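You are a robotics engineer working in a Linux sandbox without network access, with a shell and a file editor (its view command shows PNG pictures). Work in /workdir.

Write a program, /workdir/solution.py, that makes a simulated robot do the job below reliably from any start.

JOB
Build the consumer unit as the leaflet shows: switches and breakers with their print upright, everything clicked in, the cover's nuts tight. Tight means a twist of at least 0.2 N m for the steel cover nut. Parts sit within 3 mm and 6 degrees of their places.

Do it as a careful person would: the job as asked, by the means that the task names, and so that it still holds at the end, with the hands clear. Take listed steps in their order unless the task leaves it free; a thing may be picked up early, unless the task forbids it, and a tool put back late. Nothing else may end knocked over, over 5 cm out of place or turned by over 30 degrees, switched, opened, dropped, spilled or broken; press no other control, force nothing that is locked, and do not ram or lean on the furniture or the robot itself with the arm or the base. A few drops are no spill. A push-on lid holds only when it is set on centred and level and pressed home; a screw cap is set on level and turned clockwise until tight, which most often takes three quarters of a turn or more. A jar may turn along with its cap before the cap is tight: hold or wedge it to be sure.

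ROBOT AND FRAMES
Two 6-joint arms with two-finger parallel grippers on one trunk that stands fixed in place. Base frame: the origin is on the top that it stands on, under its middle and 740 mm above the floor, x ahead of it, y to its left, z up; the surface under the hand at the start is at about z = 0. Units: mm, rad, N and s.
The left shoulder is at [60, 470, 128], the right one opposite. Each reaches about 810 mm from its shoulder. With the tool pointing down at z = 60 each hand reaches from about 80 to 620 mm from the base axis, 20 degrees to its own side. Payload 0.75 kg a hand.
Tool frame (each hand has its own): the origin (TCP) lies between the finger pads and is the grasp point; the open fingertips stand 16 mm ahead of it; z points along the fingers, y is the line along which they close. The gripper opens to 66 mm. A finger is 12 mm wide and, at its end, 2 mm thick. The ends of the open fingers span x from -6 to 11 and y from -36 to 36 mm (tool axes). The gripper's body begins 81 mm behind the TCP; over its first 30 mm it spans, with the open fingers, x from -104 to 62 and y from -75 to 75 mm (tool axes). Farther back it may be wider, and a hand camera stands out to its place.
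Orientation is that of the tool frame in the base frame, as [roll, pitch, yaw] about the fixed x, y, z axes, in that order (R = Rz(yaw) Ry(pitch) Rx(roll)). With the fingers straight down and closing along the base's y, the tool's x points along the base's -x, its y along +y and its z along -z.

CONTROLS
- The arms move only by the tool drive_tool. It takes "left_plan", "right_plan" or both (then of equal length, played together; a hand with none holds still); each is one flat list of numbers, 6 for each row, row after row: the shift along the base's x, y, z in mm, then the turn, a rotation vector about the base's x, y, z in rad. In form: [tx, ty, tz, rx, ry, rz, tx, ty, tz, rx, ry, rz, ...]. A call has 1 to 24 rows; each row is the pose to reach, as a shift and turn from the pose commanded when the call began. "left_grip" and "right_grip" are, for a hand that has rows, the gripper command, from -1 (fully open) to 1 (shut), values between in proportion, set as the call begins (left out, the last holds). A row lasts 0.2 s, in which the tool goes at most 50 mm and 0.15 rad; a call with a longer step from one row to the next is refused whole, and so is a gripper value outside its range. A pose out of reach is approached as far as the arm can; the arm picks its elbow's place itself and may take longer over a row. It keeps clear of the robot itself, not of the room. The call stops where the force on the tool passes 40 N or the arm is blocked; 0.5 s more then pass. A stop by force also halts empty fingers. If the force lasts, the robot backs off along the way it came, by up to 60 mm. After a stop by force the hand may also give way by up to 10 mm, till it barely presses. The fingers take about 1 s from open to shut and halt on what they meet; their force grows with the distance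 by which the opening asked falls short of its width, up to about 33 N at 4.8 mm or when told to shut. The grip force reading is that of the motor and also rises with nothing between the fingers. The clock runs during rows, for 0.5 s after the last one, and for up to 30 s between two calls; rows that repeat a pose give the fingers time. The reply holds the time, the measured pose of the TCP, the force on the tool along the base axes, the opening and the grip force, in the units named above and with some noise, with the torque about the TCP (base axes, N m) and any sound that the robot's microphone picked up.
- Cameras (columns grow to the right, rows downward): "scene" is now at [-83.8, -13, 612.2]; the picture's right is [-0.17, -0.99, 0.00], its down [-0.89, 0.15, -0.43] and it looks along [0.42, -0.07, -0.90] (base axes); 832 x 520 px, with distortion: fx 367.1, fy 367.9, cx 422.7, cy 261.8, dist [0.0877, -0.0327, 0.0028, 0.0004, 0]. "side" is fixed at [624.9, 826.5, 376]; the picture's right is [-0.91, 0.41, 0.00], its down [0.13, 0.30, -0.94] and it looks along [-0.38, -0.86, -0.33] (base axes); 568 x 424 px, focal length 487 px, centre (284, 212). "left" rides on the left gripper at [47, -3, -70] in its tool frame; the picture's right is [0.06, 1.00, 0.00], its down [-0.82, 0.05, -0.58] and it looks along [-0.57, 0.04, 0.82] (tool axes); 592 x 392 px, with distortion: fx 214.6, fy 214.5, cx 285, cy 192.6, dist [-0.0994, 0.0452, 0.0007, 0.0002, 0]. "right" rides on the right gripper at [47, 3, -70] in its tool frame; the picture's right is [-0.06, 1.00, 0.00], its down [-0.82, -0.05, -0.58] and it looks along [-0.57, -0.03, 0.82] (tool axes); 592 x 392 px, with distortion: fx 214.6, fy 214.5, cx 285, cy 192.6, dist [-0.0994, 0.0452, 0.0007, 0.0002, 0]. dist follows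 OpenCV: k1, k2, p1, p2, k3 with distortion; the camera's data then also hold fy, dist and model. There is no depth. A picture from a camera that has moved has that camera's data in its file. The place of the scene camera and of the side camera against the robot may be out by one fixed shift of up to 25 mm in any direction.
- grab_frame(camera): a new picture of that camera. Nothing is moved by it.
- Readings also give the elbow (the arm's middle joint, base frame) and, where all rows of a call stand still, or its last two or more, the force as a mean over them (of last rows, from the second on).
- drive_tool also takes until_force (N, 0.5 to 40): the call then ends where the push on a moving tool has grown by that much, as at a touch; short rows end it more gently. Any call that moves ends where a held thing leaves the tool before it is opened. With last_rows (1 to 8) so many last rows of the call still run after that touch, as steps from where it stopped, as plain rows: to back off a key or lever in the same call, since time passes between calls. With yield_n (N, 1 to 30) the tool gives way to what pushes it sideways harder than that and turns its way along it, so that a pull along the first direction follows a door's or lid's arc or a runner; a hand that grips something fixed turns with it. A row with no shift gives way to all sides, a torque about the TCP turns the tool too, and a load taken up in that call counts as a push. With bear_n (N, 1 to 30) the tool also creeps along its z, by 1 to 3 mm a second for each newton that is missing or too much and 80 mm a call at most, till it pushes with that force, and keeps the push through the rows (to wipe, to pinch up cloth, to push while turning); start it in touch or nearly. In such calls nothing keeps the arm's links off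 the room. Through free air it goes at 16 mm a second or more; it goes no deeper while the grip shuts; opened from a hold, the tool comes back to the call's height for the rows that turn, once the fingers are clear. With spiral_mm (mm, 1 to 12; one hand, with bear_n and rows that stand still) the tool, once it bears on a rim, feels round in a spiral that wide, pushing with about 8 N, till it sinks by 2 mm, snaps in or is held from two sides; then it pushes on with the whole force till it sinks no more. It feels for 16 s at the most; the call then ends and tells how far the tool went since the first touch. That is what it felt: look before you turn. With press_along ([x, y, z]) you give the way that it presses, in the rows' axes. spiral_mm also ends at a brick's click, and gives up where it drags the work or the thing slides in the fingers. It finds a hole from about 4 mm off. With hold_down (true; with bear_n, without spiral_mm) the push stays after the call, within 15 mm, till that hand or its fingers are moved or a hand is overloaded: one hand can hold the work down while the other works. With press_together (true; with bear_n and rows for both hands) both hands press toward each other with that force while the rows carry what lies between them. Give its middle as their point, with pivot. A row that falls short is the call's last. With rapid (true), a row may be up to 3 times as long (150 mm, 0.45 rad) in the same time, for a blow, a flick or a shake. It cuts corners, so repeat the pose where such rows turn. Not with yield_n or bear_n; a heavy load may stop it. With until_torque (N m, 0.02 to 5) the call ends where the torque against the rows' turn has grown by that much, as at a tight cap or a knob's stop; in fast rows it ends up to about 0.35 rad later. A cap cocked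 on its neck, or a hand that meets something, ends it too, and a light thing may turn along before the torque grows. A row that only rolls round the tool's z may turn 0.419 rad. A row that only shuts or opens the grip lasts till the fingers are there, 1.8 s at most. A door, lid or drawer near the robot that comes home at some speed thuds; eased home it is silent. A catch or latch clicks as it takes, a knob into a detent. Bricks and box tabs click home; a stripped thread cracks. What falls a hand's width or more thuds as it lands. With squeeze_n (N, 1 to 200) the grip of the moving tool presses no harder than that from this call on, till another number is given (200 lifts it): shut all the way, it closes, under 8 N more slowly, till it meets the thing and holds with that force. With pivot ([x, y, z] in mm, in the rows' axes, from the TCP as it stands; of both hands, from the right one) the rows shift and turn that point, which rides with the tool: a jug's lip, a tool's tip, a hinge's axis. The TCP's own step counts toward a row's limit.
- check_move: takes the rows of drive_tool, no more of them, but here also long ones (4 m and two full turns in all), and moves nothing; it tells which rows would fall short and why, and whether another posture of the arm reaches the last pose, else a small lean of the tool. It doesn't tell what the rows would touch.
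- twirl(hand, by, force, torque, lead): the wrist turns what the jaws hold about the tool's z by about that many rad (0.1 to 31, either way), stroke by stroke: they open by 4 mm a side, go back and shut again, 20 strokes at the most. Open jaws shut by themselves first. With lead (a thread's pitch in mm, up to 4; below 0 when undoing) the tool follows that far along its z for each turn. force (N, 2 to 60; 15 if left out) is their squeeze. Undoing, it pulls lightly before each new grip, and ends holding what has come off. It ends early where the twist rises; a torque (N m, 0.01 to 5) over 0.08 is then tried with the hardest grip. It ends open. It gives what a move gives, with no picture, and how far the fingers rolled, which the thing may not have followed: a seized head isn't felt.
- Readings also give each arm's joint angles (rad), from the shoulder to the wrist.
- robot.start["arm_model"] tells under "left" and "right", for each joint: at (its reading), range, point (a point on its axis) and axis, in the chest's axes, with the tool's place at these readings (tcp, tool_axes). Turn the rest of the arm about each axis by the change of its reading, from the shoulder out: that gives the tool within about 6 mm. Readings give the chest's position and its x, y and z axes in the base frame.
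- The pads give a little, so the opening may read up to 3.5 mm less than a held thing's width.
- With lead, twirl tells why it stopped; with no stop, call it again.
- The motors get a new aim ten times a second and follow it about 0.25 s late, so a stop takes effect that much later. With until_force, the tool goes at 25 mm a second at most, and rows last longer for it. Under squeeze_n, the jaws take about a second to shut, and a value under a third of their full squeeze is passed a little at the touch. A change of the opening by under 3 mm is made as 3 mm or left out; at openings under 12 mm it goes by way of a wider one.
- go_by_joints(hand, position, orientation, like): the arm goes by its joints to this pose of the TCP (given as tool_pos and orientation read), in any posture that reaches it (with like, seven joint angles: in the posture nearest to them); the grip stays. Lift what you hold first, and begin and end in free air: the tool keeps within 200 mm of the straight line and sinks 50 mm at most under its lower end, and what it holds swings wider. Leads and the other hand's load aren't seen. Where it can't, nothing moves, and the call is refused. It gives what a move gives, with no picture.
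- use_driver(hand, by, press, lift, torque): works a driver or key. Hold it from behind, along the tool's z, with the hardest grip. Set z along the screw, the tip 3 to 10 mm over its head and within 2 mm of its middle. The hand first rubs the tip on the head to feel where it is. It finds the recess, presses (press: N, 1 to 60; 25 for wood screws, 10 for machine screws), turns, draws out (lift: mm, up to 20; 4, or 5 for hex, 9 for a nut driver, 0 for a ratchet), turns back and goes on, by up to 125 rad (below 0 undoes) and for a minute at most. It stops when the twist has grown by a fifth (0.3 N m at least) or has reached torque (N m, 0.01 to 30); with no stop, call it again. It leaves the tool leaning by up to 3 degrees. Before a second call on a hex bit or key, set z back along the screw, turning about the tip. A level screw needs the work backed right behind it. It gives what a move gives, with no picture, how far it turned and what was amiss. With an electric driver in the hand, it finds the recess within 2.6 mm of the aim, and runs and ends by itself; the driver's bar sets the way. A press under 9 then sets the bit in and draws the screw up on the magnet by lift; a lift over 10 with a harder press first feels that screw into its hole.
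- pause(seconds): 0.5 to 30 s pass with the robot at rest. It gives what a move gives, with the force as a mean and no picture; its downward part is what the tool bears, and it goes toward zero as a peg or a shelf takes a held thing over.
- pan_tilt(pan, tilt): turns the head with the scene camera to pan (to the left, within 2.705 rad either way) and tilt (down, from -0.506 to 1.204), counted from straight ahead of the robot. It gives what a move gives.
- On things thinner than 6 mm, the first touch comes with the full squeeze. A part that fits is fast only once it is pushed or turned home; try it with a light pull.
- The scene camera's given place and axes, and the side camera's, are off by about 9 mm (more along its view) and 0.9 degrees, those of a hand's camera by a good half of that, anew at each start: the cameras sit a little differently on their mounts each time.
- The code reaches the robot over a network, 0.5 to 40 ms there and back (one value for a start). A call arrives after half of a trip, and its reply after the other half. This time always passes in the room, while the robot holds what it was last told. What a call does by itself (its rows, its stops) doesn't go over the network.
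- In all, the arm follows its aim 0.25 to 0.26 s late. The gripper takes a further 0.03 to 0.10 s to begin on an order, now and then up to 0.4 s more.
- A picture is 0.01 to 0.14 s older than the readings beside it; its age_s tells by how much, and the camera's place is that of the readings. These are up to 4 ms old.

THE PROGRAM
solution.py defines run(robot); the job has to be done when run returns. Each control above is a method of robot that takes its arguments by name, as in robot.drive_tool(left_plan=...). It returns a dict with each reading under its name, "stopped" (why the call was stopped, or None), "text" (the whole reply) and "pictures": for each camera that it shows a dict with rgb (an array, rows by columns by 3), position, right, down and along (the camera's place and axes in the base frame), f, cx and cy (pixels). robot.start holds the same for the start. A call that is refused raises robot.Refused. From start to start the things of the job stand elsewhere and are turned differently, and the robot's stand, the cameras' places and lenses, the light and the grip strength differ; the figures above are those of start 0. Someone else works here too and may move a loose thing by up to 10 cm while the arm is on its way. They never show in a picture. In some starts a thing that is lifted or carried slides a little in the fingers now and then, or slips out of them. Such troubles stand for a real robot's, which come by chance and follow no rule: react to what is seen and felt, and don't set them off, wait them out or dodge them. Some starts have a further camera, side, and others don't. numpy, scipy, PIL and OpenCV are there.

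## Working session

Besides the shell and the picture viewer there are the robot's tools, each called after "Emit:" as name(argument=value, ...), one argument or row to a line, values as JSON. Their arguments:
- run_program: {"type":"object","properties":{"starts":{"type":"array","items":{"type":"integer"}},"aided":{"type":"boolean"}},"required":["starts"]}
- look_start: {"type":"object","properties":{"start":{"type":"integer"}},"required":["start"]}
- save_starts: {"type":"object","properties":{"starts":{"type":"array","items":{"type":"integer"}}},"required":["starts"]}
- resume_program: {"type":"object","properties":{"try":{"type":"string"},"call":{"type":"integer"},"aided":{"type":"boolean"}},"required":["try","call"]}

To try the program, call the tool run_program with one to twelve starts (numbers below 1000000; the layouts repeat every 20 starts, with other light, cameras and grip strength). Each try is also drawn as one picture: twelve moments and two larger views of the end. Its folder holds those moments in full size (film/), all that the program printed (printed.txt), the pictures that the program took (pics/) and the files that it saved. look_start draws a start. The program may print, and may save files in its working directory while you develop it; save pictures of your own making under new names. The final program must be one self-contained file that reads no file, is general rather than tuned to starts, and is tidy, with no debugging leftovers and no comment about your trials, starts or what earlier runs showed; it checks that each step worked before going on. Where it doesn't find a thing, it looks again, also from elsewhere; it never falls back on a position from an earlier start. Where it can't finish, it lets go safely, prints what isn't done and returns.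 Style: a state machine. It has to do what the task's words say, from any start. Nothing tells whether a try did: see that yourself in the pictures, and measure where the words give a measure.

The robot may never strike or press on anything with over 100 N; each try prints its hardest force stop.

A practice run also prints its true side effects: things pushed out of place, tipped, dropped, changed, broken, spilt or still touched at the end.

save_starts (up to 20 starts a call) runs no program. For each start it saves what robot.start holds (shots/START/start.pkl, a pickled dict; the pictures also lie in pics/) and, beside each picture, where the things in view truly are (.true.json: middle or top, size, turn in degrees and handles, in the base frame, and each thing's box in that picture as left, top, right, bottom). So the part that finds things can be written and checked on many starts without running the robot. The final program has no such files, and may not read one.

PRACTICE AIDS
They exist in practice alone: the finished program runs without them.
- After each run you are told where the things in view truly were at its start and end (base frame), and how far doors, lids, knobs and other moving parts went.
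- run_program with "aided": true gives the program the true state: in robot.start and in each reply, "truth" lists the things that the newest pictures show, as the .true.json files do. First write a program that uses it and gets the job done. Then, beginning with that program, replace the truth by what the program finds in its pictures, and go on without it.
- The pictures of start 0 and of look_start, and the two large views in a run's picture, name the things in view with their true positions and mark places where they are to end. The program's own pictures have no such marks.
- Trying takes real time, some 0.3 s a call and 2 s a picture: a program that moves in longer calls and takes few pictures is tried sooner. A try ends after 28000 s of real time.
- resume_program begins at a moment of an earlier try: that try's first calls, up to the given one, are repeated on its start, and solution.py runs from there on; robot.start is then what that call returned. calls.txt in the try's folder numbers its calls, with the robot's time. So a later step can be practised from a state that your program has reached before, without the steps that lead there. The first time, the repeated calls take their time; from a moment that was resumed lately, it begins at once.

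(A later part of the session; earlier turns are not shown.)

```bash
cd /workdir; cat src/c2_parts.py src/c3_kinds.py
```

```text
# ---------------------------------------------------------------- the parts, z up from their undersides

MAT_TOP = 9.0
FLOOR = 4.3
BAR_SEATS = {'orange': (15.7, -41.9, 62), 'green': (54.9, 55.9, 40), 'blue': (-54.9, 55.9, 40)}
HOLES = ((-108, -52), (108, -52))
STUDS = ((-122, 0), (122, 0))


def bench_solids():
    """The mat, and the leaflet that leans on its stand."""
    c, s = math.cos(radians(60)), math.sin(radians(60))
    sheet = [(122 + a * c + b * s, 3 + a * s - b * c) for a in (0, 300) for b in (0, 3)]
    return [box((-428, 428), (-204, 324), (-0.2, 0), 'mat'), box((-428, 428), (-204, 324), (-MAT_TOP, -0.2), 'wood'),
            slab((-210, 210), sheet, 'white')]


def base_solids():
    solids = [box((-140, 140), (-80, 80), (0, FLOOR), 'white'),
              box((-107.4, 107.4), (-16.75, 16.75), (FLOOR, 23.5), 'white'),
              box((-107.4, 107.4), (-16.75, 16.75), (23.5, 23.9), 'rail')]
    stop = ((99.6, 23.9), (107, 23.9), (107, 40), (102.6, 40), (99.6, 36.8))
    wall = ((0, FLOOR), (4, FLOOR), (4, 11.6), (1.8, 11.6), (0, 9.2))
    for s, stud, hole in zip(SIDES, STUDS, HOLES):
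        solids += [box((-140, 140), (s * 80, s * 76.8), (0, 15.3), 'white'),
                   box((s * 140, s * 136.8), (-80, 80), (0, 15.3), 'white'),
                   (np.array([(s * x, y, z) for x, z in stop for y in (-15, 15)]), 'grey'),
                   lathe(*stud, [(7.1, FLOOR), (7.1, 63.5)], 'white'),
                   lathe(*stud, [(2.95, 63.5), (2.95, 83.3), (1.8, 85)], 'steel', 12),
                   lathe(*hole, [(10.6, FLOOR), (10.6, FLOOR + 0.3)], 'black', 16),
                   *ring(*hole, [(10.4, FLOOR), (14.3, FLOOR), (14.3, 10.4), (10.4, 10.4)], 'white')]
    for colour, (x, y, half) in BAR_SEATS.items():
        solids.append(box((x - half, x + half), (y - 4.9, y + 4.9), (FLOOR, FLOOR + 0.3), colour))
        for s in SIDES:
            solids.append((np.array([(x + s * (half + 0.5 + a), y + b * 10.6, z) for a, z in wall for b in SIDES]), 'white'))
            solids += [slab((x + s * (half + 0.5), x + s * (half - 10.2)), [(y + b * (6.6 + a), z) for a, z in wall],
                            'white') for b in SIDES]
    return solids


def module_solids(colour, poles):
    """A breaker or switch with its print toward +y; with no colour, the blanking module."""
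    half, body = 9 * poles - 0.35, 'white' if colour else 'grey'
    foot = ((18, 5.7), (41, 5.7), (18, 2.3), (19.8, 0), (41, 0))
    solids = [box((-half, half), (-41, 41), (5.7, 44), body),
              box((0.4 - half, half - 0.4), (-22.4, 22.4), (44, 66.2), body),
              *(slab((-half, half), [(s * y, z) for y, z in foot], body) for s in SIDES)]
    if colour:
        solids += [box((0.5 - half, half - 0.5), (-20.8, 4.2), (66.2, 66.4), colour),
                   box((3.3 - half, half - 3.3), (-14.6, -7.1), (66.2, 74.1), colour)]
        for s, x in itertools.product(SIDES, 18 * np.arange(poles) - 9 * (poles - 1)):
            solids += [lathe(x, s * 32.1, [(4.1, 44), (4.1, 44.3)], 'steel', 10),
                       box((x - 3.7, x + 3.7), (s * 41, s * 41.2), (21.8, 30.7), 'black')]
    return solids


def bar_solids(colour):
    return [box((-40, 40), (-6, 6), (0, 15), colour), box((-36.3, 36.3), (-4.2, 4.2), (15, 24), 'brass'),
            *(lathe(9.2 * (i - 3.5), 0, [(2.5, 24), (2.5, 25.3)], 'steel', 8) for i in range(8))]


def busbar_solids():
    return [box((-62, 62), (-6, 6), (0, 13), 'orange'),
            *(box((x - 2.7, x + 2.7), (-3.6, 3.6), (13, 14), 'copper') for x in range(-54, 55, 18))]


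def grommet_solids():
    return [lathe(0, 0, [(8.5, 0), (10, 1.5), (10, 6)], 'black'), lathe(0, 0, [(14, 6), (14, 17)], 'black', 24),
            lathe(0, 0, [(10.3, 17), (7.1, 21)], 'black')]


def nut_solids():
    return [lathe(0, 0, [(13.1, 0), (13.1, 11)], 'steel', 24), lathe(0, 0, [(3.4, -0.1), (3.4, 11.1)], 'black', 10)]


def cover_solids():
    handle = ((30, 3, 54), (27, 6, 54), (30, 3, 65), (27, 6, 65), (27, 3, 68), (27, 3, 51))
    solids = []
    for s, stud in zip(SIDES, STUDS):
        solids += [box((-140, 140), (s * 23.8, s * 80), (49, 51), 'white'),
                   box((s * 100.3, s * 140), (-23.8, 23.8), (49, 51), 'white'),
                   box((-140, 140), (s * 77, s * 80), (0, 49), 'white'),
                   box((s * 137, s * 140), (-77, 77), (0, 49), 'white'),
                   (np.array([(a * x, s * 52 + b * y, z) for a in SIDES for b in SIDES for x, y, z in handle]), 'grey'),
                   lathe(*stud, [(3.75, 51), (3.75, 51.1)], 'black', 12)]
    return solids


X, Y, Z = np.eye(3)
Grip = collections.namedtuple('Grip', 'tool width seating')


def grips(point, closing, outward, leans, width, seats=False, rise=0, sink=0, tip=TIP):
    """Grips with the fingertips at a point, the hand leaning about the line that it closes along.

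    A leaning hand holds the part farther out by up to rise, and reaches past the point by up to sink.
    """
    found = []
    for lean, flip in itertools.product(leans, SIDES):
        z, y = -rot(closing * radians(lean)) @ outward, flip * closing
        R = np.column_stack([np.cross(y, z), y, z])
        at = point + (outward * rise + z * sink) * abs(math.sin(radians(lean)))
        found.append(Grip(pose(R, at - R @ tip), width, (lean / 30) ** 2 if seats and abs(lean) <= 45 else np.inf))
    return found


def module_grips(poles):
    """Across the nose, which seats it; across its height and across its width, to move it."""
    found = grips((0, 0, 50.5), Y, Z, range(-90, 91, 15), 44.8, True, 7)
    for x, y in itertools.product(SIDES, SIDES):
        found += grips((0, 33 * y, 22), Z, x * X, (-30, 0, 30), 44)
    for lean in range(0, 360, 45):
        outward = rot_x(radians(lean)) @ Z
        found += grips(np.array([0, 0, 28]) + 11 * outward, X, outward, [0], 18 * poles - 0.7)
    return found


def bar_grips(height, hold):
    """Across the middle, which seats it; across one end, to hand it over."""
    return grips((0, 0, hold), Y, Z, range(-45, 46, 15), 12, True, 1.5) \
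        + grips((29, 0, 7), Y, Z, range(30, 181, 30), 12) + grips((-29, 0, 7), Y, Z, range(-180, -29, 30), 12) \
        + [grip for s in SIDES
           for grip in grips((28 * s, 0, height / 2), Z, X * s, (-90, -75, -60, -45, 45, 60, 75, 90), height)]


# How a part goes in: the heights over its seat at which it meets what guides it and at which it is surely
# inside that, how well it has to be lined up, how far along the rail it is aimed off, and whether it clicks.
Entry = collections.namedtuple('Entry', 'meets inside tolerance aside clicks', defaults=[0, True])


class Kind:
    """What the parts of one sort share: their shape, how they lie, and how they are held.

    ups and rare_ups are the directions that point up as they lie. Half turns about the axes in halves leave
    them the same, and about those in flips nearly so. That is told from directions whose z is within telling.
    """

    def __init__(self, name, shape, ups, rare_ups=(), halves=(), flips=(), telling=(-1, 1), round_=False, grips=(),
                 entry=None):
        self.name, self.shape, self.telling, self.round, self.entry = name, shape, telling, round_, entry
        self.grips = [grip for grip in grips if self.clears(grip)]
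        self.halves = [np.eye(3)] + [rot(axis * pi) for axis in halves]
        self.same = np.array([self.turned(R) for half in self.halves
                              for R in turns(np.arange(24 if round_ else 1) * pi / 12, 2) @ half])
        self.flips = [self.turned(rot(axis * pi)) for axis in flips]
        self.blocks = blocks_of(shape.solids)
        self.beads = thinned(shape.edge[shape.sharp], 2 + shape.radius / 12)
        stances = []
        for i, up in enumerate([*ups, *rare_ups]):
            rest = rot_between(up, UP) if up[2] >= 0 else rot_x(pi)
            period = next(n for n in (1, 15, 30) if self.turn_between(rot_z(n * pi / 15) @ rest, rest) < 0.01)
            stances += [(rot_z(n * pi / 15) @ rest, i >= len(ups)) for n in range(period)]
        self.stances, self.rare = map(np.array, zip(*stances))
        self.heights = self.stances[:, 2] @ shape.middle - (self.stances[:, 2] @ shape.hull.T).min(1)

    def clears(self, grip):
        """Whether the fingers, a little open, are clear of the part."""
        beads = hand_beads(round(grip.width + 4))
        return (self.shape.distance(apply(grip.tool, beads[:, :3])) - beads[:, 3]).min() > 0

    def turned(self, R):
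        return pose(R, self.shape.middle - R @ self.shape.middle)

    def turn_between(self, A, B):
        """The least turn that makes two orientations look the same."""
        if self.round:
            return min(math.acos(np.clip(A[:, 2] @ B @ half[:, 2], -1, 1)) for half in self.halves)
        return min(math.acos(np.clip((np.sum(A * (B @ half)) - 1) / 2, -1, 1)) for half in self.halves)

    def resting(self, R, middle, ground):
        """The pose with this orientation that has its middle over a point and touches the ground."""
        return pose(R, (*(middle[:2] - (R @ self.shape.middle)[:2]), ground - (self.shape.hull @ R[2]).min()))


def unit_of(solids):
    """The base with whatever has been built into it."""
    return Kind('base', Shape(solids, lines=[((x, -16, 23.9), (x, 16, 23.9)) for x in range(-81, 82, 18)]), [Z])


def module(name, colour, poles):
    lying = [X, -X]
    return Kind(name, Shape(module_solids(colour, poles), 1.0), [Z] + lying * (poles - 1), lying * (2 - poles) + [Y, -Y],
                flips=[Z], telling=(0.5, 1), grips=module_grips(poles), entry=Entry(5, 4, sizes((1.2, 1.2, 2), 1.3), -0.5))


def terminal_bar(name, colour):
    return Kind(name, Shape(bar_solids(colour), 0.8), [Z, Y], [-Z], [Z], grips=bar_grips(25, 9),
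                entry=Entry(7.3, 6, sizes((0.9, 0.9, 2), (2.5, 1.3, 1.1))))


BENCH, BASE = Kind('bench', Shape(bench_solids(), 3.0), [Z]), unit_of(base_solids())
COVER = Kind('cover', Shape(cover_solids(), 1.5), [Z], halves=[Z], grips=grips((0, -52, 56), Y, Z, range(-45, 46, 15), 12, True, 4),
             entry=Entry(23, 10, sizes((0.7, 0.7, 2), (1, 0.7, 0.35)), clicks=False))
GROMMET = Kind('grommet', Shape(grommet_solids(), 0.6), [Z, X], [-Z, unit(X + Z)], flips=[X], telling=(-0.6, 0.6),
               round_=True, grips=grips((0, 0, 11), Y, Z, range(0, 181, 10), 28, True, 1.5, 2.5),
               entry=Entry(6, 4.5, sizes((0.8, 0.8, 2), (2, 2, 180))))
NUT = Kind('nut', Shape(nut_solids(), 0.6), [Z], [X], [X], round_=True,
           grips=grips((0, 0, 5.5), Y, Z, [0], 26.2, True, tip=TIP * Z)
           + grips((0, 0, 5.5), Y, Z, range(15, 91, 15), 26.2, False, 1.5, 2),
           entry=Entry(18.7, 14, sizes((0.7, 0.7, 2), (1.5, 1.5, 180)), clicks=False))
BUSBAR = Kind('busbar', Shape(busbar_solids(), 0.8), [Z], [Y, -Z], [Z], grips=bar_grips(14, 6),
              entry=Entry(7.3, 6, sizes((0.8, 0.8, 2), (2.5, 1, 0.7)), clicks=False))
EARTH_BAR, NEUTRAL_BAR = terminal_bar('earth bar', 'green'), terminal_bar('neutral bar', 'blue')
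MAIN_SWITCH, TRIP_SWITCH = module('main switch', 'red', 2), module('trip switch', 'black', 2)
YELLOW, BLUE, GREEN = (module(f'{colour} breaker', colour, 1) for colour in ('yellow', 'blue', 'green'))
BLANK = Kind('blanking module', Shape(module_solids(None, 1), 1.0), [Z, X], [Y, -Z], [Z], grips=module_grips(1),
             entry=Entry(21, 4, sizes((0.9, 1.2, 2), 1.1), 1.0))
BARS = (BUSBAR, EARTH_BAR, NEUTRAL_BAR)
MODULES = (MAIN_SWITCH, TRIP_SWITCH, YELLOW, BLUE, GREEN, BLANK)
# Kinds that are searched for together, and those that differ by the colour of their levers alone.
FAMILIES = ((COVER,), MODULES, (BUSBAR,), (EARTH_BAR,), (NEUTRAL_BAR,), (GROMMET, NUT))
TWINS = {kind: twins for twins in (MODULES[:2], MODULES[2:5]) for kind in twins}

# The leaflet's steps: a kind of part, and its seat in the base.
STEPS = [(kind, pose(None, seat)) for kind, seat in (
    *((GROMMET, (*hole, FLOOR + 0.1)) for hole in HOLES),
    *((kind, (*seat[:2], FLOOR)) for kind, seat in zip(BARS, BAR_SEATS.values())),
    *((kind, (x, 0, 19)) for kind, x in ((MAIN_SWITCH, -81), (TRIP_SWITCH, -45), (YELLOW, -18), (YELLOW, 0), (BLUE, 18),
                                         (BLUE, 36), (GREEN, 54), (GREEN, 72), (BLANK, 90))),
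    (COVER, (0, 0, 15.3)),
    *((NUT, (*stud, 66.3)) for stud in STUDS))]
```

```bash
cd /workdir; cat src/d_vision.py src/e_belief.py
```

```text
# ---------------------------------------------------------------- fitting models to pictures

def camera_pose(shot):
    axes = np.column_stack([shot['right'], shot['down'], shot['along']])
    return pose(Rotation.from_matrix(axes).as_matrix(), shot['position'])


class Picture:
    """A picture freed of its lens distortion and colour cast."""

    lens_maps = {}

    def __init__(self, shot, gains=(1, 1, 1)):
        self.height, self.width = shot['rgb'].shape[:2]
        self.f, self.centre = float(shot['f']), np.float32([shot['cx'], shot['cy']])
        lens = (self.f, shot.get('fy', self.f), *self.centre, *shot.get('dist', [0] * 5))
        if lens not in self.lens_maps:
            f, fy, cx, cy = lens[:4]
            u, v = cv2.initUndistortRectifyMap(
                np.array([[f, 0, cx], [0, fy, cy], [0, 0, 1]]), np.array(lens[4:], float), None,
                np.array([[f, 0, cx], [0, f, cy], [0, 0, 1]]), (self.width, self.height), cv2.CV_32FC1)
            valid = (u > 2) & (v > 2) & (u < self.width - 3) & (v < self.height - 3)
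            self.lens_maps[lens] = u, v, np.pad(valid[3:-3, 3:-3], 3)
        u, v, self.valid = self.lens_maps[lens]
        flat = cv2.remap(shot['rgb'].astype(np.float32), u, v, cv2.INTER_CUBIC, borderMode=cv2.BORDER_REPLICATE)
        self.rgb = np.maximum(cv2.GaussianBlur(flat, (0, 0), 0.6), 0) * np.float32(gains)
        self.maps = {}

    def covered(self, solids, margin):
        """The pixels that convex solids, given by their corners in the camera's frame, cover."""
        mask = np.zeros(self.valid.shape, np.uint8)
        for corners in solids:
            ahead, behind = corners[corners[:, 2] >= 5], corners[corners[:, 2] < 5]
            if len(ahead):
                cuts = ahead[:, None] + (behind - ahead[:, None]) * (5 - ahead[:, None, 2:]) / (behind - ahead[:, None])[..., 2:]
                pixels = np.round(self.project(np.vstack([ahead, *cuts])) * 4).astype(np.int32)
                cv2.fillConvexPoly(mask, cv2.convexHull(pixels), 1, cv2.LINE_8, 2)
        return cv2.dilate(mask, np.ones((2 * margin + 1,) * 2, np.uint8)).astype(bool)

    def blank_out(self, mask):
        self.valid = self.valid & ~mask

    def index(self, u, v):
        """Where pixels lie in the flattened picture; those outside it fall on its border."""
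        return np.clip(v + 0.5, 0, self.height - 1).astype(np.int32) * self.width \
            + np.clip(u + 0.5, 0, self.width - 1).astype(np.int32)

    def usable(self, pixels):
        return self.valid.take(self.index(pixels[..., 0], pixels[..., 1]))

    def suits(self, materials):
        """How well each pixel suits each material: a row a material, filled for those named."""
        if 'tint' not in self.maps:
            self.maps['tint'] = tints(self.rgb.reshape(-1, 3))
            self.maps['suits'] = np.zeros((len(LOOKS) + 1, self.width * self.height), np.float16)
        for material in set(np.unique(materials)) - {NOTHING} - set(self.maps):
            self.maps['suits'][material], self.maps[material] = likeness(self.maps['tint'], material), True
        return self.maps['suits']

    def evidence(self, material):
        """How much each pixel speaks for a material."""
        if ('evidence', material) not in self.maps:
            self.maps['evidence', material] = evidence(tints(self.rgb.reshape(-1, 3)), material).astype(np.float16)
        return self.maps['evidence', material]

    def edges(self, scale):
        """Edge strength by doubled direction, smeared over about that many pixels."""
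        if 'tensor' not in self.maps:
            du, dv = (cv2.Sobel(self.rgb, -1, *d, scale=1 / 8) for d in ((1, 0), (0, 1)))
            uu, vv, uv = (du * du).sum(2), (dv * dv).sum(2), (du * dv).sum(2)
            self.maps['tensor'] = np.dstack([uu - vv, 2 * uv]) / (uu + vv + 9 ** 2)[..., None]
        if ('edges', scale) not in self.maps:
            smeared = cv2.GaussianBlur(self.maps['tensor'] * self.valid[..., None], (0, 0), scale * 0.7)
            smeared *= 1 + 0.4 * scale
            self.maps['edges', scale] = (smeared / np.maximum(1, norm(smeared, axis=2))[..., None]).reshape(-1, 2).T.copy()
        return self.maps['edges', scale]

    def pixel(self, x, y, z):
        scale = self.f / np.maximum(z, 1e-3)
        return x * scale + self.centre[0], y * scale + self.centre[1]

    def project(self, points):
        return np.stack(self.pixel(*np.moveaxis(points, -1, 0)), -1)

    def rays(self, pixels):
        flat = (np.asarray(pixels, float) - self.centre) / self.f
        return unit(np.concatenate([flat, np.ones_like(flat[..., :1])], -1))

    def shows(self, points):
        return (points[..., 2] > 15) & self.usable(self.project(points))

    def colours(self, pixels):
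        pixels = np.asarray(pixels, np.float32)
        if not len(pixels):
            return np.zeros((*pixels.shape[:-1], 3))
        grid = pixels.reshape(len(pixels), -1, 2)
        found = cv2.remap(self.rgb, grid, None, cv2.INTER_LINEAR, borderMode=cv2.BORDER_REPLICATE)
        return found.reshape(*pixels.shape[:-1], 3)


def tints(rgb):
    logs = np.log(rgb + 15)
    return logs[..., 0] - logs[..., 1], logs[..., 2] - logs[..., 1], np.maximum(
        np.maximum(rgb[..., 0], rgb[..., 1]), rgb[..., 2])


def likeness(tint, material):
    """How well colours suit a material, from 0 to 1."""
    red, blue, bright = tint
    want_red, want_blue, stray, dimmest, brightest, _ = np.moveaxis(LOOKS[material], -1, 0)
    off = ((red - want_red) ** 2 + (blue - want_blue) ** 2) / (2.2 * stray) ** 2
    off = off + (np.maximum(np.maximum(dimmest - bright, bright - brightest), 0) / 20) ** 2
    return 1 / (1 + off ** 2)


def allowance(tint, material):
    """Like likeness, but it allows for glare and shade, which fade a colour, and for light thrown back by the ground."""
    red, blue, bright = tint
    want_red, want_blue, stray, dimmest, brightest, _ = np.moveaxis(LOOKS[material], -1, 0)
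    faintest = np.clip(np.minimum((245 - bright) / 90, bright / 80), 0, 1)
    strength = np.clip((red * want_red + blue * want_blue) / (want_red ** 2 + want_blue ** 2 + 1e-6), faintest, 1)
    off = ((red - strength * want_red) ** 2 + (blue - strength * want_blue) ** 2) / (2.2 * stray + 0.1) ** 2
    off = off + (np.maximum(np.maximum(0.5 * dimmest - bright, bright - 1.4 * brightest), 0) / 20) ** 2
    return np.maximum(likeness(tint, material), 0.65 / (1 + off ** 2))


def evidence(tint, material):
    """How much colours speak for a material and against the bare ground; below zero if they don't."""
    own, bare = likeness(tint, material), np.maximum(likeness(tint, MATERIAL['mat']), likeness(tint, MATERIAL['wood']))
    return LOOKS[material, 5] * own * (1 - bare) - (1 - own) * (0.7 + bare)


class Outline:
    """The points of a shape's edges that a camera should see, and what lies on either side."""

    def __init__(self, picture, shape, T, others, spacing=3.0, most=450):
        eye = -T[:3, :3].T @ T[:3, 3]
        sight = eye - shape.edge
        left, right = (shape.left * sight).sum(1) > 0, (shape.right * sight).sum(1) > 0
        which = np.flatnonzero((left != right) | (left & shape.sharp))
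        points = apply(T, shape.edge[which])
        step = picture.project(points + shape.run[which] @ T[:3, :3].T) - picture.project(points)
        share = norm(step, axis=1) * picture.shows(points) / spacing
        chance = np.zeros(len(sight))
        chance[which] = np.minimum(1, share * min(1, 2.5 * most / (np.minimum(share, 1).sum() + 1)))
        keep = shape.edge_lot[which] < chance[which]
        which, points = which[keep], points[keep]
        normal = unit(step[keep])[:, ::-1] * (1, -1)
        placed = [(shape, T), *others]
        keep = cast(placed, unit(points))[0] > norm(points, axis=1) - 0.4
        which, points, normal = which[keep], points[keep], normal[keep]
        pixels = picture.project(points)
        depth, paint, facing = cast(placed, picture.rays(np.vstack([pixels + a * normal for a in (-0.7, 0.7, -2.3, 2.3)])))
        depth, facing = np.minimum(depth, 1e4).reshape(4, -1)[:2], facing.reshape(4, -1, 3)
        paint, farther = paint.reshape(2, 2, -1)
        distance = norm(points, axis=1)
        broken = (depth.max(0) > distance + 2 + 5 * distance / picture.f) | ((facing[0] * facing[1]).sum(1) < 0.85)
        keep = ((paint[0] != paint[1]) | broken | shape.drawn[which]) \
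            & (depth.min(0) > distance - 2 - 5 * distance / picture.f)
        self.which, self.points = which[keep], shape.edge[which[keep]]
        self.pixels, self.normal, self.paint = pixels[keep], normal[keep], farther[:, keep]
        self.length = norm(np.cross(shape.run[self.which], unit(sight[self.which])), axis=1) / chance[self.which]
        self.drawn = shape.drawn[self.which]
        self.weight = (np.where((paint[0] != paint[1]) | shape.drawn[which], 1.0, 0.3)
                       * np.where((paint == farther).all(0), 1.0, 0.35))[keep]

    def __len__(self):
        return len(self.points)

    def profile(self, picture, reach):
        """How much it looks like the expected edge at each whole step across it, and the gradient."""
        steps = np.arange(-reach - 3, reach + 4)
        across = self.pixels[:, None] + steps[:, None] * self.normal[:, None]
        aside = self.normal[:, None, ::-1] * (1, -1)
        colours = (picture.colours(across - aside) + picture.colours(across) + picture.colours(across + aside)) / 3
        gradient = norm(colours[:, 4:-2] - colours[:, 2:-4], axis=2) / 2
        darker = ((colours[:, 5:-1] + colours[:, 1:-5]) / 2 - colours[:, 3:-3]).mean(2)
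        gradient[self.drawn] = np.maximum(darker[self.drawn], 0)
        tint = tints(colours)
        suits = []
        for side, part in ((0, np.s_[:, 1:-5]), (1, np.s_[:, 5:-1])):
            own, other, seen = self.paint[side][:, None], self.paint[1 - side][:, None], [t[part] for t in tint]
            suits.append(0.2 + 0.8 * np.where(own == NOTHING, 1 - 0.6 * likeness(seen, other), allowance(seen, own)))
        return gradient ** 2 / (gradient ** 2 + 7 ** 2) * suits[0] * suits[1] * picture.usable(across[:, 3:-3]), gradient

    def candidates(self, picture, reach, count=3):
        """The likeliest places of each edge point across the edge, and their scores."""
        score, gradient = self.profile(picture, reach + 1)
        before, here, after = gradient[:, :-2], gradient[:, 1:-1], gradient[:, 2:]
        score = np.where((here >= before) & (here > after), score[:, 1:-1], 0)
        offset = np.arange(-reach, reach + 1) + np.clip(
            (after - before) / (2 * np.maximum(2 * here - before - after, 1e-3)), -0.5, 0.5)
        best = np.argsort(-score, axis=1)[:, :count]
        return np.take_along_axis(offset, best, 1), np.take_along_axis(score, best, 1)

    def slopes(self, picture, T):
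        """The points' offsets across their edges at the pose T, and how these change as T is nudged."""
        arm = self.points @ T[:3, :3].T
        points = arm + T[:3, 3]
        flat = points[:, :2] / points[:, 2:]
        by_shift = np.column_stack([self.normal, -(self.normal * flat).sum(1)]) * (picture.f / points[:, 2:])
        offset = ((flat * picture.f + picture.centre - self.pixels) * self.normal).sum(1)
        return offset, np.hstack([by_shift, np.cross(arm, by_shift)])


def search(picture, shape, guess, covariance, others, seed):
    """The pose, among those that the covariance allows, whose outline lies best on the picture's edges."""
    outline = Outline(picture, shape, guess, others, 4.0, 70)
    if len(outline) < 8:
        return guess
    slopes = outline.slopes(picture, guess)[1]
    doubt = math.sqrt(np.median(((slopes @ covariance) * slopes).sum(1)))
    if doubt < 1.2:
        return guess
    draw, root = np.random.default_rng(seed), np.linalg.cholesky(covariance)
    arm, (nu, nv) = outline.points @ guess[:3, :3].T, np.float32(outline.normal.T)
    by_step = np.concatenate([np.eye(3)[:, None] + 0 * arm, np.cross(np.eye(3)[:, None], arm)]).transpose(2, 0, 1)
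    points, by_step = np.float32(arm + guess[:3, 3]).T[:, None], np.float32(root.T @ by_step)
    suits, paint = picture.suits(outline.paint), outline.paint
    layer = np.int32(np.where(paint == NOTHING, paint[::-1], paint) * suits.shape[1])
    floor, gain = np.float32(np.where(paint == NOTHING, 1, 0.3)), np.float32(np.where(paint == NOTHING, -0.42, 0.7))
    worth = outline.weight * ~outline.drawn
    worth *= rarity(slopes, worth, np.linalg.inv(covariance))
    best, jitter = np.zeros((1, 6)), 1.2
    for scale in [s for s in (12, 8, 5, 3, 2) if s < doubt * 0.7] + [1.5, 1.5]:
        tries = np.vstack([best, np.repeat(best, 600 // len(best), 0) + draw.normal(size=(600, 6)) * jitter])
        u, v = picture.pixel(*(points + np.float32(tries) @ by_step))
        at, (along, aslant) = picture.index(u, v), picture.edges(scale)
        score = np.maximum(along.take(at) * (nu * nu - nv * nv) + aslant.take(at) * (2 * nu * nv), 0)
        for side, way in enumerate(SIDES):
            aside = way * (1 + 0.6 * scale)
            score *= floor[side] + gain[side] * suits.take(layer[side] + picture.index(u + aside * nu, v + aside * nv))
        score = np.where(picture.valid.take(at), score, 0.1) @ worth / worth.sum()
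        best = tries[np.argsort(0.002 * (tries ** 2).sum(1) - score)[:30]]
        jitter = min(jitter * 0.55, 0.8 * scale / doubt)
    return nudged(guess, root @ best[0])


class Fit:
    """A shape's pose in a camera's frame, refined from a guess with the given covariance."""

    def __init__(self, picture, shape, guess, covariance, others=(), seed=0):
        self.shape, self.pose = shape, search(picture, shape, guess, covariance, others, seed)
        self.prior, self.searched = np.linalg.inv(covariance), self.pose is not guess
        for reach in (9, 3):
            outline = self.outline = Outline(picture, shape, self.pose, others, most=450 if reach < 5 else 250)
            if len(outline) < 8:
                self.information, self.pull, self.hits = np.zeros((6, 6)), np.zeros(6), np.zeros(len(outline))
                self.match = self.support = 0.0
                return
            self.places, self.scores = outline.candidates(picture, reach)
            self.slopes, self.back = outline.slopes(picture, self.pose)[1], difference(guess, self.pose)
            self.trust = outline.weight * min(1.0, 60 / outline.weight.sum()) / 0.5 ** 2
            self.worth = outline.weight * rarity(self.slopes, self.trust, self.prior)
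            step = self.settle(np.zeros(6), (3, 2, 1.4, 1) if reach > 4 else (1.6, 1.2, 0.9, 0.8))
            while reach > 4:
                best = max([step] + [self.settle(leap, (1.4, 1)) for leap in self.leaps(step)], key=self.merit)
                if self.merit(best) < self.merit(step) + 0.004:
                    break
                step = best
            self.information, pull = self.equations(step, 0.8)
            self.pose, self.pull = nudged(self.pose, step), pull - self.information @ step
            self.hits = self.hitting(step)
            self.support, self.match = float(self.hits @ outline.weight), self.hits @ self.worth / self.worth.sum()

    def hitting(self, steps):
        miss = self.places - (steps @ self.slopes.T)[..., None]
        return np.minimum(1, (self.scores / (1 + miss ** 2 / 4) ** 2).max(-1) / 0.35)

    def merit(self, steps):
        off = steps - self.back
        return self.hitting(steps) @ self.worth / self.worth.sum() - 0.002 * ((off @ self.prior) * off).sum(-1)

    def equations(self, step, width):
        belief = self.scores * np.exp(-0.5 * ((self.places - (self.slopes @ step)[:, None]) / width) ** 2)
        weight = belief / (belief.sum(1, keepdims=True) + 0.08) * self.trust[:, None]
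        return self.slopes.T @ (self.slopes * weight.sum(1)[:, None]), self.slopes.T @ (weight * self.places).sum(1)

    def settle(self, step, widths):
        for width in widths:
            information, pull = self.equations(step, width)
            step = np.linalg.solve(information + self.prior, pull + self.prior @ self.back)
        return step

    def leaps(self, step):
        """The best few steps that put a stray point on an edge and disturb the others least."""
        miss = self.places - (self.slopes @ step)[:, None]
        point, place = np.nonzero((self.scores > 0.15) & (self.hitting(step) < 0.5)[:, None])
        ways = self.slopes[point] @ np.linalg.inv(self.equations(step, 1)[0] + self.prior)
        give = (ways * self.slopes[point]).sum(1)
        leaps = (step + ways * (miss[point, place] / give)[:, None])[np.argsort(miss[point, place] ** 2 / give)[:80]]
        return leaps[np.argsort(-self.merit(leaps))[:3]]


def rarity(slopes, weight, prior):
    """How much each edge point tells that the others don't, about 1 on average."""
    leverage = ((slopes @ np.linalg.inv(slopes.T @ (slopes * weight[:, None]) + prior)) * slopes).sum(1)
    return np.clip((leverage / leverage.mean()) ** 0.7, 0.4, 3)


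class Surface:
    """Points of a shape's faces that a camera should see, each with the area that it stands for."""

    def __init__(self, picture, shape, T, others, lowest=-np.inf):
        facing = (shape.face_normal * unit(-T[:3, :3].T @ T[:3, 3] - shape.face)).sum(1)
        every = np.flatnonzero((facing > 0.1) & (shape.face[:, 2] > lowest))
        which = every[:250]
        paint, points = shape.face_paint[which], apply(T, shape.face[which])
        area = facing[which] * shape.face_area * np.bincount(shape.face_paint[every])[paint] / np.bincount(paint)[paint]
        own = cast([(shape, T)], unit(points))[0] > norm(points, axis=1) - 0.4
        keep = own & picture.shows(points) & (cast(others, unit(points))[0] > norm(points, axis=1) - 0.4)
        self.paint, self.area = paint[keep], area[keep]
        self.share = self.area.sum() / (area[own].sum() + 1e-9)
        self.colours = picture.colours(picture.project(points))[keep]
        self.match = allowance(tints(self.colours), self.paint) @ self.area / (self.area.sum() + 1e-9)
        self.evidence = evidence(tints(self.colours), self.paint) @ self.area


def find_fingers(picture, opening, guess):
    """The tool's pose in its own camera's frame, from where the fingers show."""
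    first = Fit(picture, fingers(opening), guess, spread((5, 5, 9), 0.5))
    return Fit(picture, fingers(opening), pose(guess[:3, :3], first.pose[:3, 3]), spread(1, 0.5))


# ---------------------------------------------------------------- what is believed about the poses

class Belief:
    """A Kalman filter over the errors of everything that is only estimated."""

    def __init__(self):
        self.covariance, self.owners = np.zeros((0, 0)), []

    def enrol(self, owner, size):
        owner.belief, owner.slots = self, slice(len(self.covariance), len(self.covariance) + size)
        self.covariance = np.pad(self.covariance, (0, size))
        self.owners.append(owner)

    def fade(self, owner, kept, added):
        """Keeps a share of an owner's error and adds a new one with the given covariance."""
        self.covariance[owner.slots] *= kept
        self.covariance[:, owner.slots] *= kept
        self.covariance[owner.slots, owner.slots] += added

    def update(self, slopes, information, pull):
        across = self.covariance @ slopes.T
        gain = across @ np.linalg.inv(np.eye(len(slopes)) + information @ slopes @ across)
        self.covariance -= gain @ information @ across.T
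        self.covariance = (self.covariance + self.covariance.T) / 2
        step = gain @ pull
        for owner in self.owners:
            owner.correct(step[owner.slots])


def lever(arm, R=np.eye(3)):
    """Carries a shift and turn, given in the axes R, over to a point at the end of an arm."""
    return np.block([[R, -skew(arm) @ R], [np.zeros((3, 3)), R]])


class Frame:
    """Something with an estimated pose against its parent, or against the robot's base."""

    def __init__(self, belief, local, doubt, parent=None):
        belief.enrol(self, 6)
        self.put(local, doubt, parent)

    def put(self, local, doubt, parent=None):
        self.local, self.parent = local, parent
        self.belief.fade(self, 0, doubt)

    def loosen(self, doubt):
        self.belief.fade(self, 1, doubt)

    def correct(self, step):
        self.local = nudged(self.local, step)

    @property
    def pose(self):
        return self.parent.pose @ self.local if self.parent else self.local

    def slopes(self, point):
        """How a point that rides on this frame shifts and turns with each of the belief's errors."""
        slopes = self.parent.slopes(point) if self.parent else np.zeros((6, len(self.belief.covariance)))
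        slopes[:, self.slots] += lever(point - self.pose[:3, 3], self.parent.pose[:3, :3] if self.parent else np.eye(3))
        return slopes


class Linkage:
    """An arm whose joints truly stand off their readings, by a fixed amount and with their load."""

    def __init__(self, belief, side):
        belief.enrol(self, 12)
        belief.fade(self, 0, np.diag(np.array([12, 8, 12, 45, 30, 40, 0, 1, 2, 15, 15, 0]) / 1000) ** 2)
        self.side, self.errors = side, np.zeros(12)
        self.read(LOWEST)

    def read(self, q):
        self.q, self.loads = q, Posture(self.side, q).loads()
        self.correct(0)

    def correct(self, step):
        self.errors += step
        self.posture = Posture(self.side, self.q + self.offsets(self.loads))
        self.pose = self.posture.tool

    def offsets(self, loads):
        return self.errors[:6] + self.errors[6:] * loads

    def slopes(self, point):
        slopes, jacobian = np.zeros((6, len(self.belief.covariance))), self.posture.jacobian(point)
        slopes[:, self.slots] = np.hstack([jacobian, jacobian * self.loads])
        return slopes


class Thing(Frame):
    """Something that lies loose, is held by a hand's tool or sits in the base; vantages are where it was inspected from."""

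    def __init__(self, belief, kind, local, doubt):
        super().__init__(belief, local, doubt)
        self.kind, self.vantages = kind, []

    @property
    def middle(self):
        return apply(self.pose, self.kind.shape.middle)

    def untold(self, eye):
        """How far a camera at that place is from having a view that tells which way round the thing is."""
        slant = unit(eye - self.middle) @ self.pose[:3, 2]
        return abs(slant - np.clip(slant, *self.kind.telling))
```

```bash
cd /workdir; cat src/f_view.py
```

```text
# ---------------------------------------------------------------- looking

TABLE = np.array([(85, -540), (670, 540)])
NUDGE = spread((5, 5, 0), (0, 0, 3))


def on_table(points):
    """Whether points lie over the table, and off the feet of the arms and of the camera's post."""
    flat = points[..., :2]
    feet = np.min([norm(flat - foot[:2], axis=-1) for foot in (*SHOULDERS.values(), np.zeros(2))], 0)
    return ((flat > TABLE[0]) & (flat < TABLE[1])).all(-1) & (feet > 125)


class Camera(Frame):
    def __init__(self, belief, name, local, doubt, parent=None):
        super().__init__(belief, local, doubt, parent)
        self.name, self.gains = name, np.ones(3)

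    def balance(self, colours):
        """Sets the gains so that the bright, nearly grey ones among these colours come out grey."""
        for width in (0.22, 0.1):
            red, blue, bright = tints(colours)
            grey = colours[(np.hypot(red, blue) < width) & (bright > 110) & (bright < 235)]
            if len(grey) > 20:
                change = np.median(grey[:, 1:2] / grey, axis=0)
                self.gains, colours = self.gains * change, colours * change


class Scene:
    """The things that are known, the ground under them, and the steps that are left."""

    def __init__(self):
        self.belief, self.steps = Belief(), list(STEPS)
        self.bench, self.base, self.parts = None, None, []

    @property
    def things(self):
        return [self.base] * bool(self.base) + self.parts

    def missing(self, kind):
        """How many more parts of a kind the steps call for than are known."""
        return sum(step[0] is kind for step in self.steps) - sum(part.kind is kind for part in self.parts)

    def build_in(self, part):
        """Ticks a step off, and makes its part one with the base."""
        kind, seat = self.steps.pop(0)
        self.parts.remove(part)
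        self.base.kind = unit_of(self.base.kind.shape.solids + [(apply(seat, c), paint) for c, paint in kind.shape.solids])

    def ground(self, points, margin=0):
        points = np.asarray(points, float)[..., :2]
        if not self.bench:
            return np.zeros(points.shape[:-1])
        local = (points - self.bench.pose[:2, 3]) @ self.bench.pose[:2, :2]
        return MAT_TOP * ((local > BENCH.shape.low[:2] - margin) & (local < BENCH.shape.high[:2] + margin)).all(-1)

    def over_base(self, kind, T):
        """Whether a part at a pose reaches in over the base's rim."""
        if not kind.entry:
            return False
        local = apply(inverse(self.base.pose) @ T, kind.beads)
        return (np.abs(local[:, :2]) < BASE.shape.high[:2] - 6).all(1).any()

    def laid(self, kind, R, middle, shift, turn):
        """Where a thing comes to rest over a point, and the doubt about that, which is more on the mat's edge."""
        T = kind.resting(R, middle, 0)
        hull = apply(T, kind.shape.hull)
        feet = hull[hull[:, 2] < MAT_TOP - 1]
        under = self.ground(feet + 4 * unit(feet - feet.mean(0)))
        if np.ptp(under) == 0:
            tilt = min(0.4, 17 / kind.shape.radius)
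            return shifted(T, UP * under[0]), spread((shift, shift, 0.35), (tilt, tilt, turn))
        tilt = min(12, 450 / np.ptp(feet[:, :2], axis=0).min())
        return shifted(T, UP * (under.mean() + self.ground(middle)) / 2), spread((shift, shift, 4), (tilt, tilt, turn))

    def blindness(self, part, eye):
        """How poor the view of a part is from a place: hidden, untelling, or the same as an earlier one."""
        points = apply(part.pose, part.kind.shape.face[:20]) - eye
        others = [(thing.kind.shape, shifted(thing.pose, -eye)) for thing in self.things if thing is not part]
        hidden = (cast(others, unit(points))[0] < norm(points, axis=1)).mean()
        return 4 * hidden + 8 * part.untold(eye) + 2 * sum(norm(eye - vantage) < 70 for vantage in part.vantages)

    def settle(self, part):
        """Corrects the belief by the fact that a loose part touches the ground and doesn't sink into it."""
        for _ in range(3):
            points = apply(part.pose, part.kind.beads)
            least, most = (points[:, 2] - self.ground(points, margin) for margin in (2.5, -2.5))
            gaps = least if least.min() > 0 else most
            if least.min() > 1.5 or most.min() < -1:
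                self.belief.update(part.slopes(points[gaps.argmin()])[2:3], np.eye(1), -gaps.min(keepdims=True))


class Sighting:
    """A kind of part, fitted to a picture from a guess at its pose, and how well it suits the picture."""

    def __init__(self, view, kind, guess, doubt, others, or_twin=False, tries=1):
        eye, picture, fits = view.camera.pose, view.picture, []
        into = lever(np.zeros(3), eye[:3, :3].T)
        for seed in range(tries):
            fits.append(Fit(picture, kind.shape, inverse(eye) @ guess, into @ doubt @ into.T + spread(0.2, 0.1), others, seed))
            if fits[-1].match > 0.88 or not fits[-1].searched:
                break
        fit = max(fits, key=lambda fit: fit.match)
        if or_twin and kind in TWINS:
            kind = max(TWINS[kind], key=lambda twin: Surface(picture, twin.shape, fit.pose, others, 66.1).evidence)
        self.kind, self.fit, self.pose = kind, fit, eye @ fit.pose
        self.surface = Surface(picture, kind.shape, fit.pose, others)
        self.good = fit.match > (0.78 if kind is NUT else 0.7) and self.surface.match > 0.6 and fit.support > 10
        self.merit = self.surface.evidence + 8 * (fit.hits - 0.6) @ (fit.outline.length * fit.outline.weight)


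class Guesses:
    """A kind's stances over spots on the ground, scored by how much of the free picture they explain."""

    def __init__(self, view, kind, spots, pitch, free, rare):
        shape, picture = kind.shape, view.picture
        self.picture, self.kind, self.into = picture, kind, inverse(view.camera.pose)
        turned = (self.into[:3, :3] @ kind.stances).transpose(1, 0, 2)
        paint, edges = shape.face_paint[:80], np.flatnonzero(shape.sharp & ~shape.drawn)
        self.area = np.float32(shape.face_area * np.bincount(shape.face_paint)[paint] / np.bincount(paint)[paint])
        materials, layer = np.unique(paint, return_inverse=True)
        self.worth = np.array([picture.evidence(material) for material in materials])
        self.layer = np.int32(layer * len(free))
        self.face, self.normal = (np.float32(turned @ v[:80].T) for v in (shape.face - shape.middle, shape.face_normal))
        edges = edges[np.argsort(shape.edge_lot[edges])[:110]]
        self.edge, self.run, self.left, self.right = (np.float32(turned @ v[edges].T) for v in (
            shape.edge - shape.middle, unit(shape.run), shape.left, shape.right))

        spots = np.column_stack([spots, view.scene.ground(spots)])
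        around = spots + np.vstack([np.eye(3)[:2], -np.eye(3)[:2], [0, 0, 0]])[:, None] * shape.radius / 3
        around = apply(self.into, around + UP * kind.heights.mean())
        at = picture.index(*picture.pixel(*around.T))
        likely = ((self.worth[np.bincount(layer).argmax(), at] > 0.3) & free[at]).sum(1) >= 3
        distance = np.median(norm(around[:, likely], axis=2)) if likely.any() else 1000
        self.edges = picture.edges(int(np.clip(0.8 * pitch * picture.f / distance, 2, 12)))
        stances = np.flatnonzero(rare | ~kind.rare)
        self.stance = np.tile(stances, likely.sum())
        self.middle = np.repeat(spots[likely], len(stances), 0) + kind.heights[self.stance, None] * UP
        self.score = np.zeros(len(self.stance))
        for count, least in ((16, 0.1), (48, 0.3)):
            self.keep(self.by_colour(np.arange(len(self.score)), free, count)[1] > least)
        self.rescore(np.arange(len(self.score)), free)

    def keep(self, which):
        self.stance, self.middle, self.score = self.stance[which], self.middle[which], self.score[which]

    def batches(self, rows):
        """The guesses, some at a time: their stances, their middles and the directions from these to the camera."""
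        for i in range(0, len(rows), 500):
            middle = np.float32(apply(self.into, self.middle[rows[i:i + 500]]))
            yield slice(i, i + 500), self.stance[rows[i:i + 500]], middle.T[..., None], -unit(middle).T[..., None]

    def by_colour(self, rows, free, count=80):
        """The evidence of the faces, and that for each square mm of them."""
        score, whole = np.zeros((2, len(rows)))
        for part, stance, middle, sight in self.batches(rows):
            area = np.maximum((self.normal[:, stance, :count] * sight).sum(0), 0) * self.area[:count]
            at = self.picture.index(*self.picture.pixel(*(middle + self.face[:, stance, :count])))
            score[part] = (area * free.take(at) * self.worth.take(self.layer[:count] + at)).sum(1)
            whole[part] = area.sum(1)
        return score, score / (whole + 1)

    def by_edges(self, rows, free):
        """The share of the edges that show."""
        share = np.zeros(len(rows))
        for part, stance, middle, sight in self.batches(rows):
            left, right = ((normal[:, stance] * sight).sum(0) > 0 for normal in (self.left, self.right))
            points, run = middle + self.edge[:, stance], self.run[:, stance]
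            u, v = run[:2] - points[:2] * (run[2] / np.maximum(points[2], 1))
            at, length = self.picture.index(*self.picture.pixel(*points)), np.sqrt(u * u + v * v + 1e-6)
            weight = ((left != right) + np.float32(0.3) * (left & right)) * length
            hits = (self.edges[0].take(at) * (v * v - u * u) - self.edges[1].take(at) * 2 * u * v) / length ** 2
            share[part] = (np.where(free.take(at), np.maximum(hits, 0), 0.25) * weight).sum(1) / (weight.sum(1) + 1e-6)
        return share

    def rescore(self, rows, free):
        colour, density = self.by_colour(rows, free)
        self.score[rows] = 0
        rows, colour = rows[density > 0.3], colour[density > 0.3]
        self.score[rows] = colour * np.maximum(self.by_edges(rows, free) - 0.15, 0) ** 1.5
        self.keep(self.score > 0)

    def take(self, place, reach):
        """Takes the guesses near a place out, and yields the best of those that differ."""
        near = norm(self.middle[:, :2] - place[:2], axis=1) < reach
        rows, chosen = np.flatnonzero(near), []
        for row in rows[np.argsort(-self.score[rows])][:150]:
            R, middle = self.kind.stances[self.stance[row]], self.middle[row]
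            if all(norm(middle - at) > 0.7 * reach or self.kind.turn_between(R, other) > 0.45 for other, at in chosen):
                chosen.append((R, middle))
                yield self.score[row] * 0.93 ** len(chosen), self.kind, R, middle
        self.keep(~near)


class View:
    """One picture, and what it tells about the scene. robot lists the shapes of the arms with their poses."""

    def __init__(self, scene, camera, shot, robot):
        self.scene, self.camera, self.shot = scene, camera, shot
        self.picture = Picture(shot, camera.gains)
        self.robot = [(shape, inverse(camera.pose) @ T) for shape, T in robot]

    def placed(self, without=None):
        into = inverse(self.camera.pose)
        return self.robot + [(thing.kind.shape, into @ thing.pose) for thing in self.scene.things if thing is not without]

    def slopes(self, frame, point):
        return (frame.slopes(point) if frame else 0) - self.camera.slopes(point)

    def doubt(self, frame, point):
        slopes = self.slopes(frame, point)
        return slopes @ self.scene.belief.covariance @ slopes.T

    def sight(self, thing, slack=np.zeros((6, 6)), or_twin=False):
        into = lever(np.zeros(3), thing.parent.pose[:3, :3]) if thing.parent else np.eye(6)
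        doubt = self.doubt(thing, thing.pose[:3, 3]) + into @ slack @ into.T
        return Sighting(self, thing.kind, thing.pose, doubt, self.placed(thing), or_twin, 3)

    def take(self, thing, fit):
        """Lets a fit of a thing correct the belief."""
        eye, distance = self.camera.pose, norm(fit.pose[:3, 3])
        floor = spread(0.1 + 0.0006 * distance, 0.1 + 5 / fit.shape.radius)
        floor[:3, :3] += np.outer(fit.pose[:3, 3], fit.pose[:3, 3]) * (0.002 + 0.1 / fit.shape.radius) ** 2
        softer = np.linalg.inv(np.eye(6) + fit.information @ floor)
        pull = fit.pull + fit.information @ difference(fit.pose, inverse(eye) @ thing.pose)
        slopes = lever(np.zeros(3), eye[:3, :3].T) @ self.slopes(thing, thing.pose[:3, 3])
        self.scene.belief.update(slopes, softer @ fit.information, softer @ pull)
        if thing.kind.entry and not thing.parent and not self.scene.over_base(thing.kind, thing.pose):
            self.scene.settle(thing)

    def track(self, thing, slack=None):
        """Corrects the belief by a thing where it is expected, or shifted within a slack; tells whether it showed."""
        sighting = self.sight(thing)
        if slack is not None and not (sighting.good and sighting.fit.match > 0.85):
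            wider = self.sight(thing, slack)
            if wider.good and (not sighting.good or wider.fit.match > sighting.fit.match + 0.04):
                sighting = wider
                thing.loosen(slack)
        if sighting.good:
            self.take(thing, sighting.fit)
        return sighting.good

    def best_way_round(self, sighting, thing):
        """A sighting of a thing, or a better one with the thing turned end for end."""
        rivals = [Sighting(self, sighting.kind, sighting.pose @ flip, spread(2.5, 3), self.placed(thing), True, 2)
                  for flip in sighting.kind.flips]
        return max([sighting, *rivals], key=lambda rival: (rival.good, rival.merit))

    def on_ground(self, pixels):
        """Where the rays through pixels meet the table; far off for those that don't."""
        rays, eye = self.picture.rays(pixels) @ self.camera.pose[:3, :3].T, self.camera.pose[:3, 3]
        return eye[:2] + rays[..., :2] * eye[2] / np.maximum(-rays[..., 2:], 1e-3)

    def over_table(self):
        """Every third pixel of those that show the table or what lies on it."""
        pixels = np.mgrid[:self.picture.width:3, :self.picture.height:3].reshape(2, -1).T
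        return pixels[on_table(self.on_ground(pixels)) & self.picture.usable(pixels)]

    def find_bench(self):
        picture, pixels = self.picture, self.over_table()
        blue = picture.suits([MATERIAL['mat']])[MATERIAL['mat']].reshape(picture.valid.shape) > 0.5
        pixels = pixels[cv2.erode(blue.astype(np.uint8), np.ones((5, 5))).take(picture.index(*pixels.T)) > 0]
        if len(pixels) < 200:
            return None
        middle, size, angle = cv2.minAreaRect(np.float32(self.on_ground(pixels)))
        R = rot_z((radians(angle) + pi / 2 * (size[0] < size[1])) % pi - pi)
        guess = pose(R, np.array([*middle, MAT_TOP]) - R[:, 1] * BENCH.shape.middle[1])
        sighting = Sighting(self, BENCH, guess, spread((15, 15, 1), (0.1, 0.1, 2)) + self.doubt(None, guess[:3, 3]), [])
        return sighting if sighting.fit.match > 0.55 else None

    def free(self, without):
        """The pixels that neither the robot nor a known thing covers."""
        placed = self.placed(without) + [(BENCH.shape, inverse(self.camera.pose) @ self.scene.bench.pose)]
        solids = [apply(T, corners) for shape, T in placed for corners, material in shape.solids
                  if material not in ('mat', 'wood')]
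        return (self.picture.valid & ~self.picture.covered(solids, 1)).ravel()

    def find(self, kinds, centre, radius, without=None, rare=False, patience=4):
        """Yields the best sighting at each place near a point where something unexplained looks like these kinds."""
        scene, size = self.scene, kinds[0].shape.radius
        pitch, reach = max(4.0, size / 11), 8 + 0.3 * size
        spots = np.mgrid[-radius:radius:pitch, -radius:radius:pitch].reshape(2, -1).T
        spots = spots[(norm(spots, axis=1) <= radius) & on_table(spots + centre[:2])] + centre[:2]
        free = self.free(without)
        lists = [Guesses(self, kind, spots, pitch, free, rare) for kind in kinds]
        while patience and any(len(guesses.score) for guesses in lists):
            first = max(lists, key=lambda guesses: guesses.score.max(initial=0))
            place = first.middle[first.score.argmax()]
            tries = sorted((guess for guesses in lists for guess in guesses.take(place, reach)), key=lambda t: -t[0])
            sightings, others = [], self.placed(without)
            for score, kind, R, middle in tries[:8]:
                if score > 0.3 * tries[0][0]:
                    guess, doubt = scene.laid(kind, R, middle, pitch, 8)
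                    doubt += self.doubt(scene.bench, guess[:3, 3])
                    sightings.append(Sighting(self, kind, guess, doubt, others, or_twin=True))
            best = max(sightings, key=lambda sighting: sighting.merit)
            if not best.good:
                patience -= 1
                continue
            yield best
            free = self.free(without)
            for guesses in lists:
                guesses.rescore(np.flatnonzero(norm(guesses.middle - place, axis=1) < 170), free)

    def adopt(self, sighting, thing=None):
        """Makes a sighting a new loose thing, or the new state of a known one, and returns that."""
        scene, kind = self.scene, sighting.kind
        up = sighting.pose[:3, :3] @ max(kind.stances[:, 2], key=lambda up: up @ sighting.pose[2, :3])
        local, doubt = scene.laid(kind, rot_between(up, UP) @ sighting.pose[:3, :3],
                                  apply(sighting.pose, kind.shape.middle), 50, 20)
        askew = max(0.0, math.acos(min(up[2], 1)) - radians(3))
        doubt += spread((0, 0, askew * kind.shape.radius), math.degrees(askew))
        if scene.over_base(kind, sighting.pose):
            local, doubt = sighting.pose, spread(10, 10)
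        thing = thing or Thing(scene.belief, kind, local, doubt)
        thing.kind = kind
        thing.put(local, doubt)
        self.take(thing, sighting.fit)
        return thing

    def find_again(self, thing, radius):
        """Looks afresh at what lies near a thing's place, and tells whether it is there."""
        kinds = (GROMMET, NUT) if thing.kind.round else (thing.kind,)
        sightings = [self.sight(thing, or_twin=True),
                     *itertools.islice(self.find(kinds, thing.middle, radius, thing, True, 2), 1)]
        best = self.best_way_round(max(sightings, key=lambda sighting: (sighting.good, sighting.merit)), thing)
        return best.good and bool(self.adopt(best, thing))

    def surface(self, thing):
        return Surface(self.picture, thing.kind.shape, inverse(self.camera.pose) @ thing.pose, self.placed(thing))

    def follow_up(self, thing):
        """Tracks a loose thing whose place is in plain view, and looks round for it if it has been moved."""
        if self.surface(thing).share > 0.5 and not self.track(thing, NUDGE):
            self.find_again(thing, 130)

    def take_stock(self, centre, radius, rare):
        """Adopts the missing parts that show near a point."""
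        for family in FAMILIES:
            found = self.find(family, centre, radius, rare=rare)
            while max(map(self.scene.missing, family)) > 0 and (sighting := next(found, None)):
                self.scene.parts.append(self.adopt(sighting))
```

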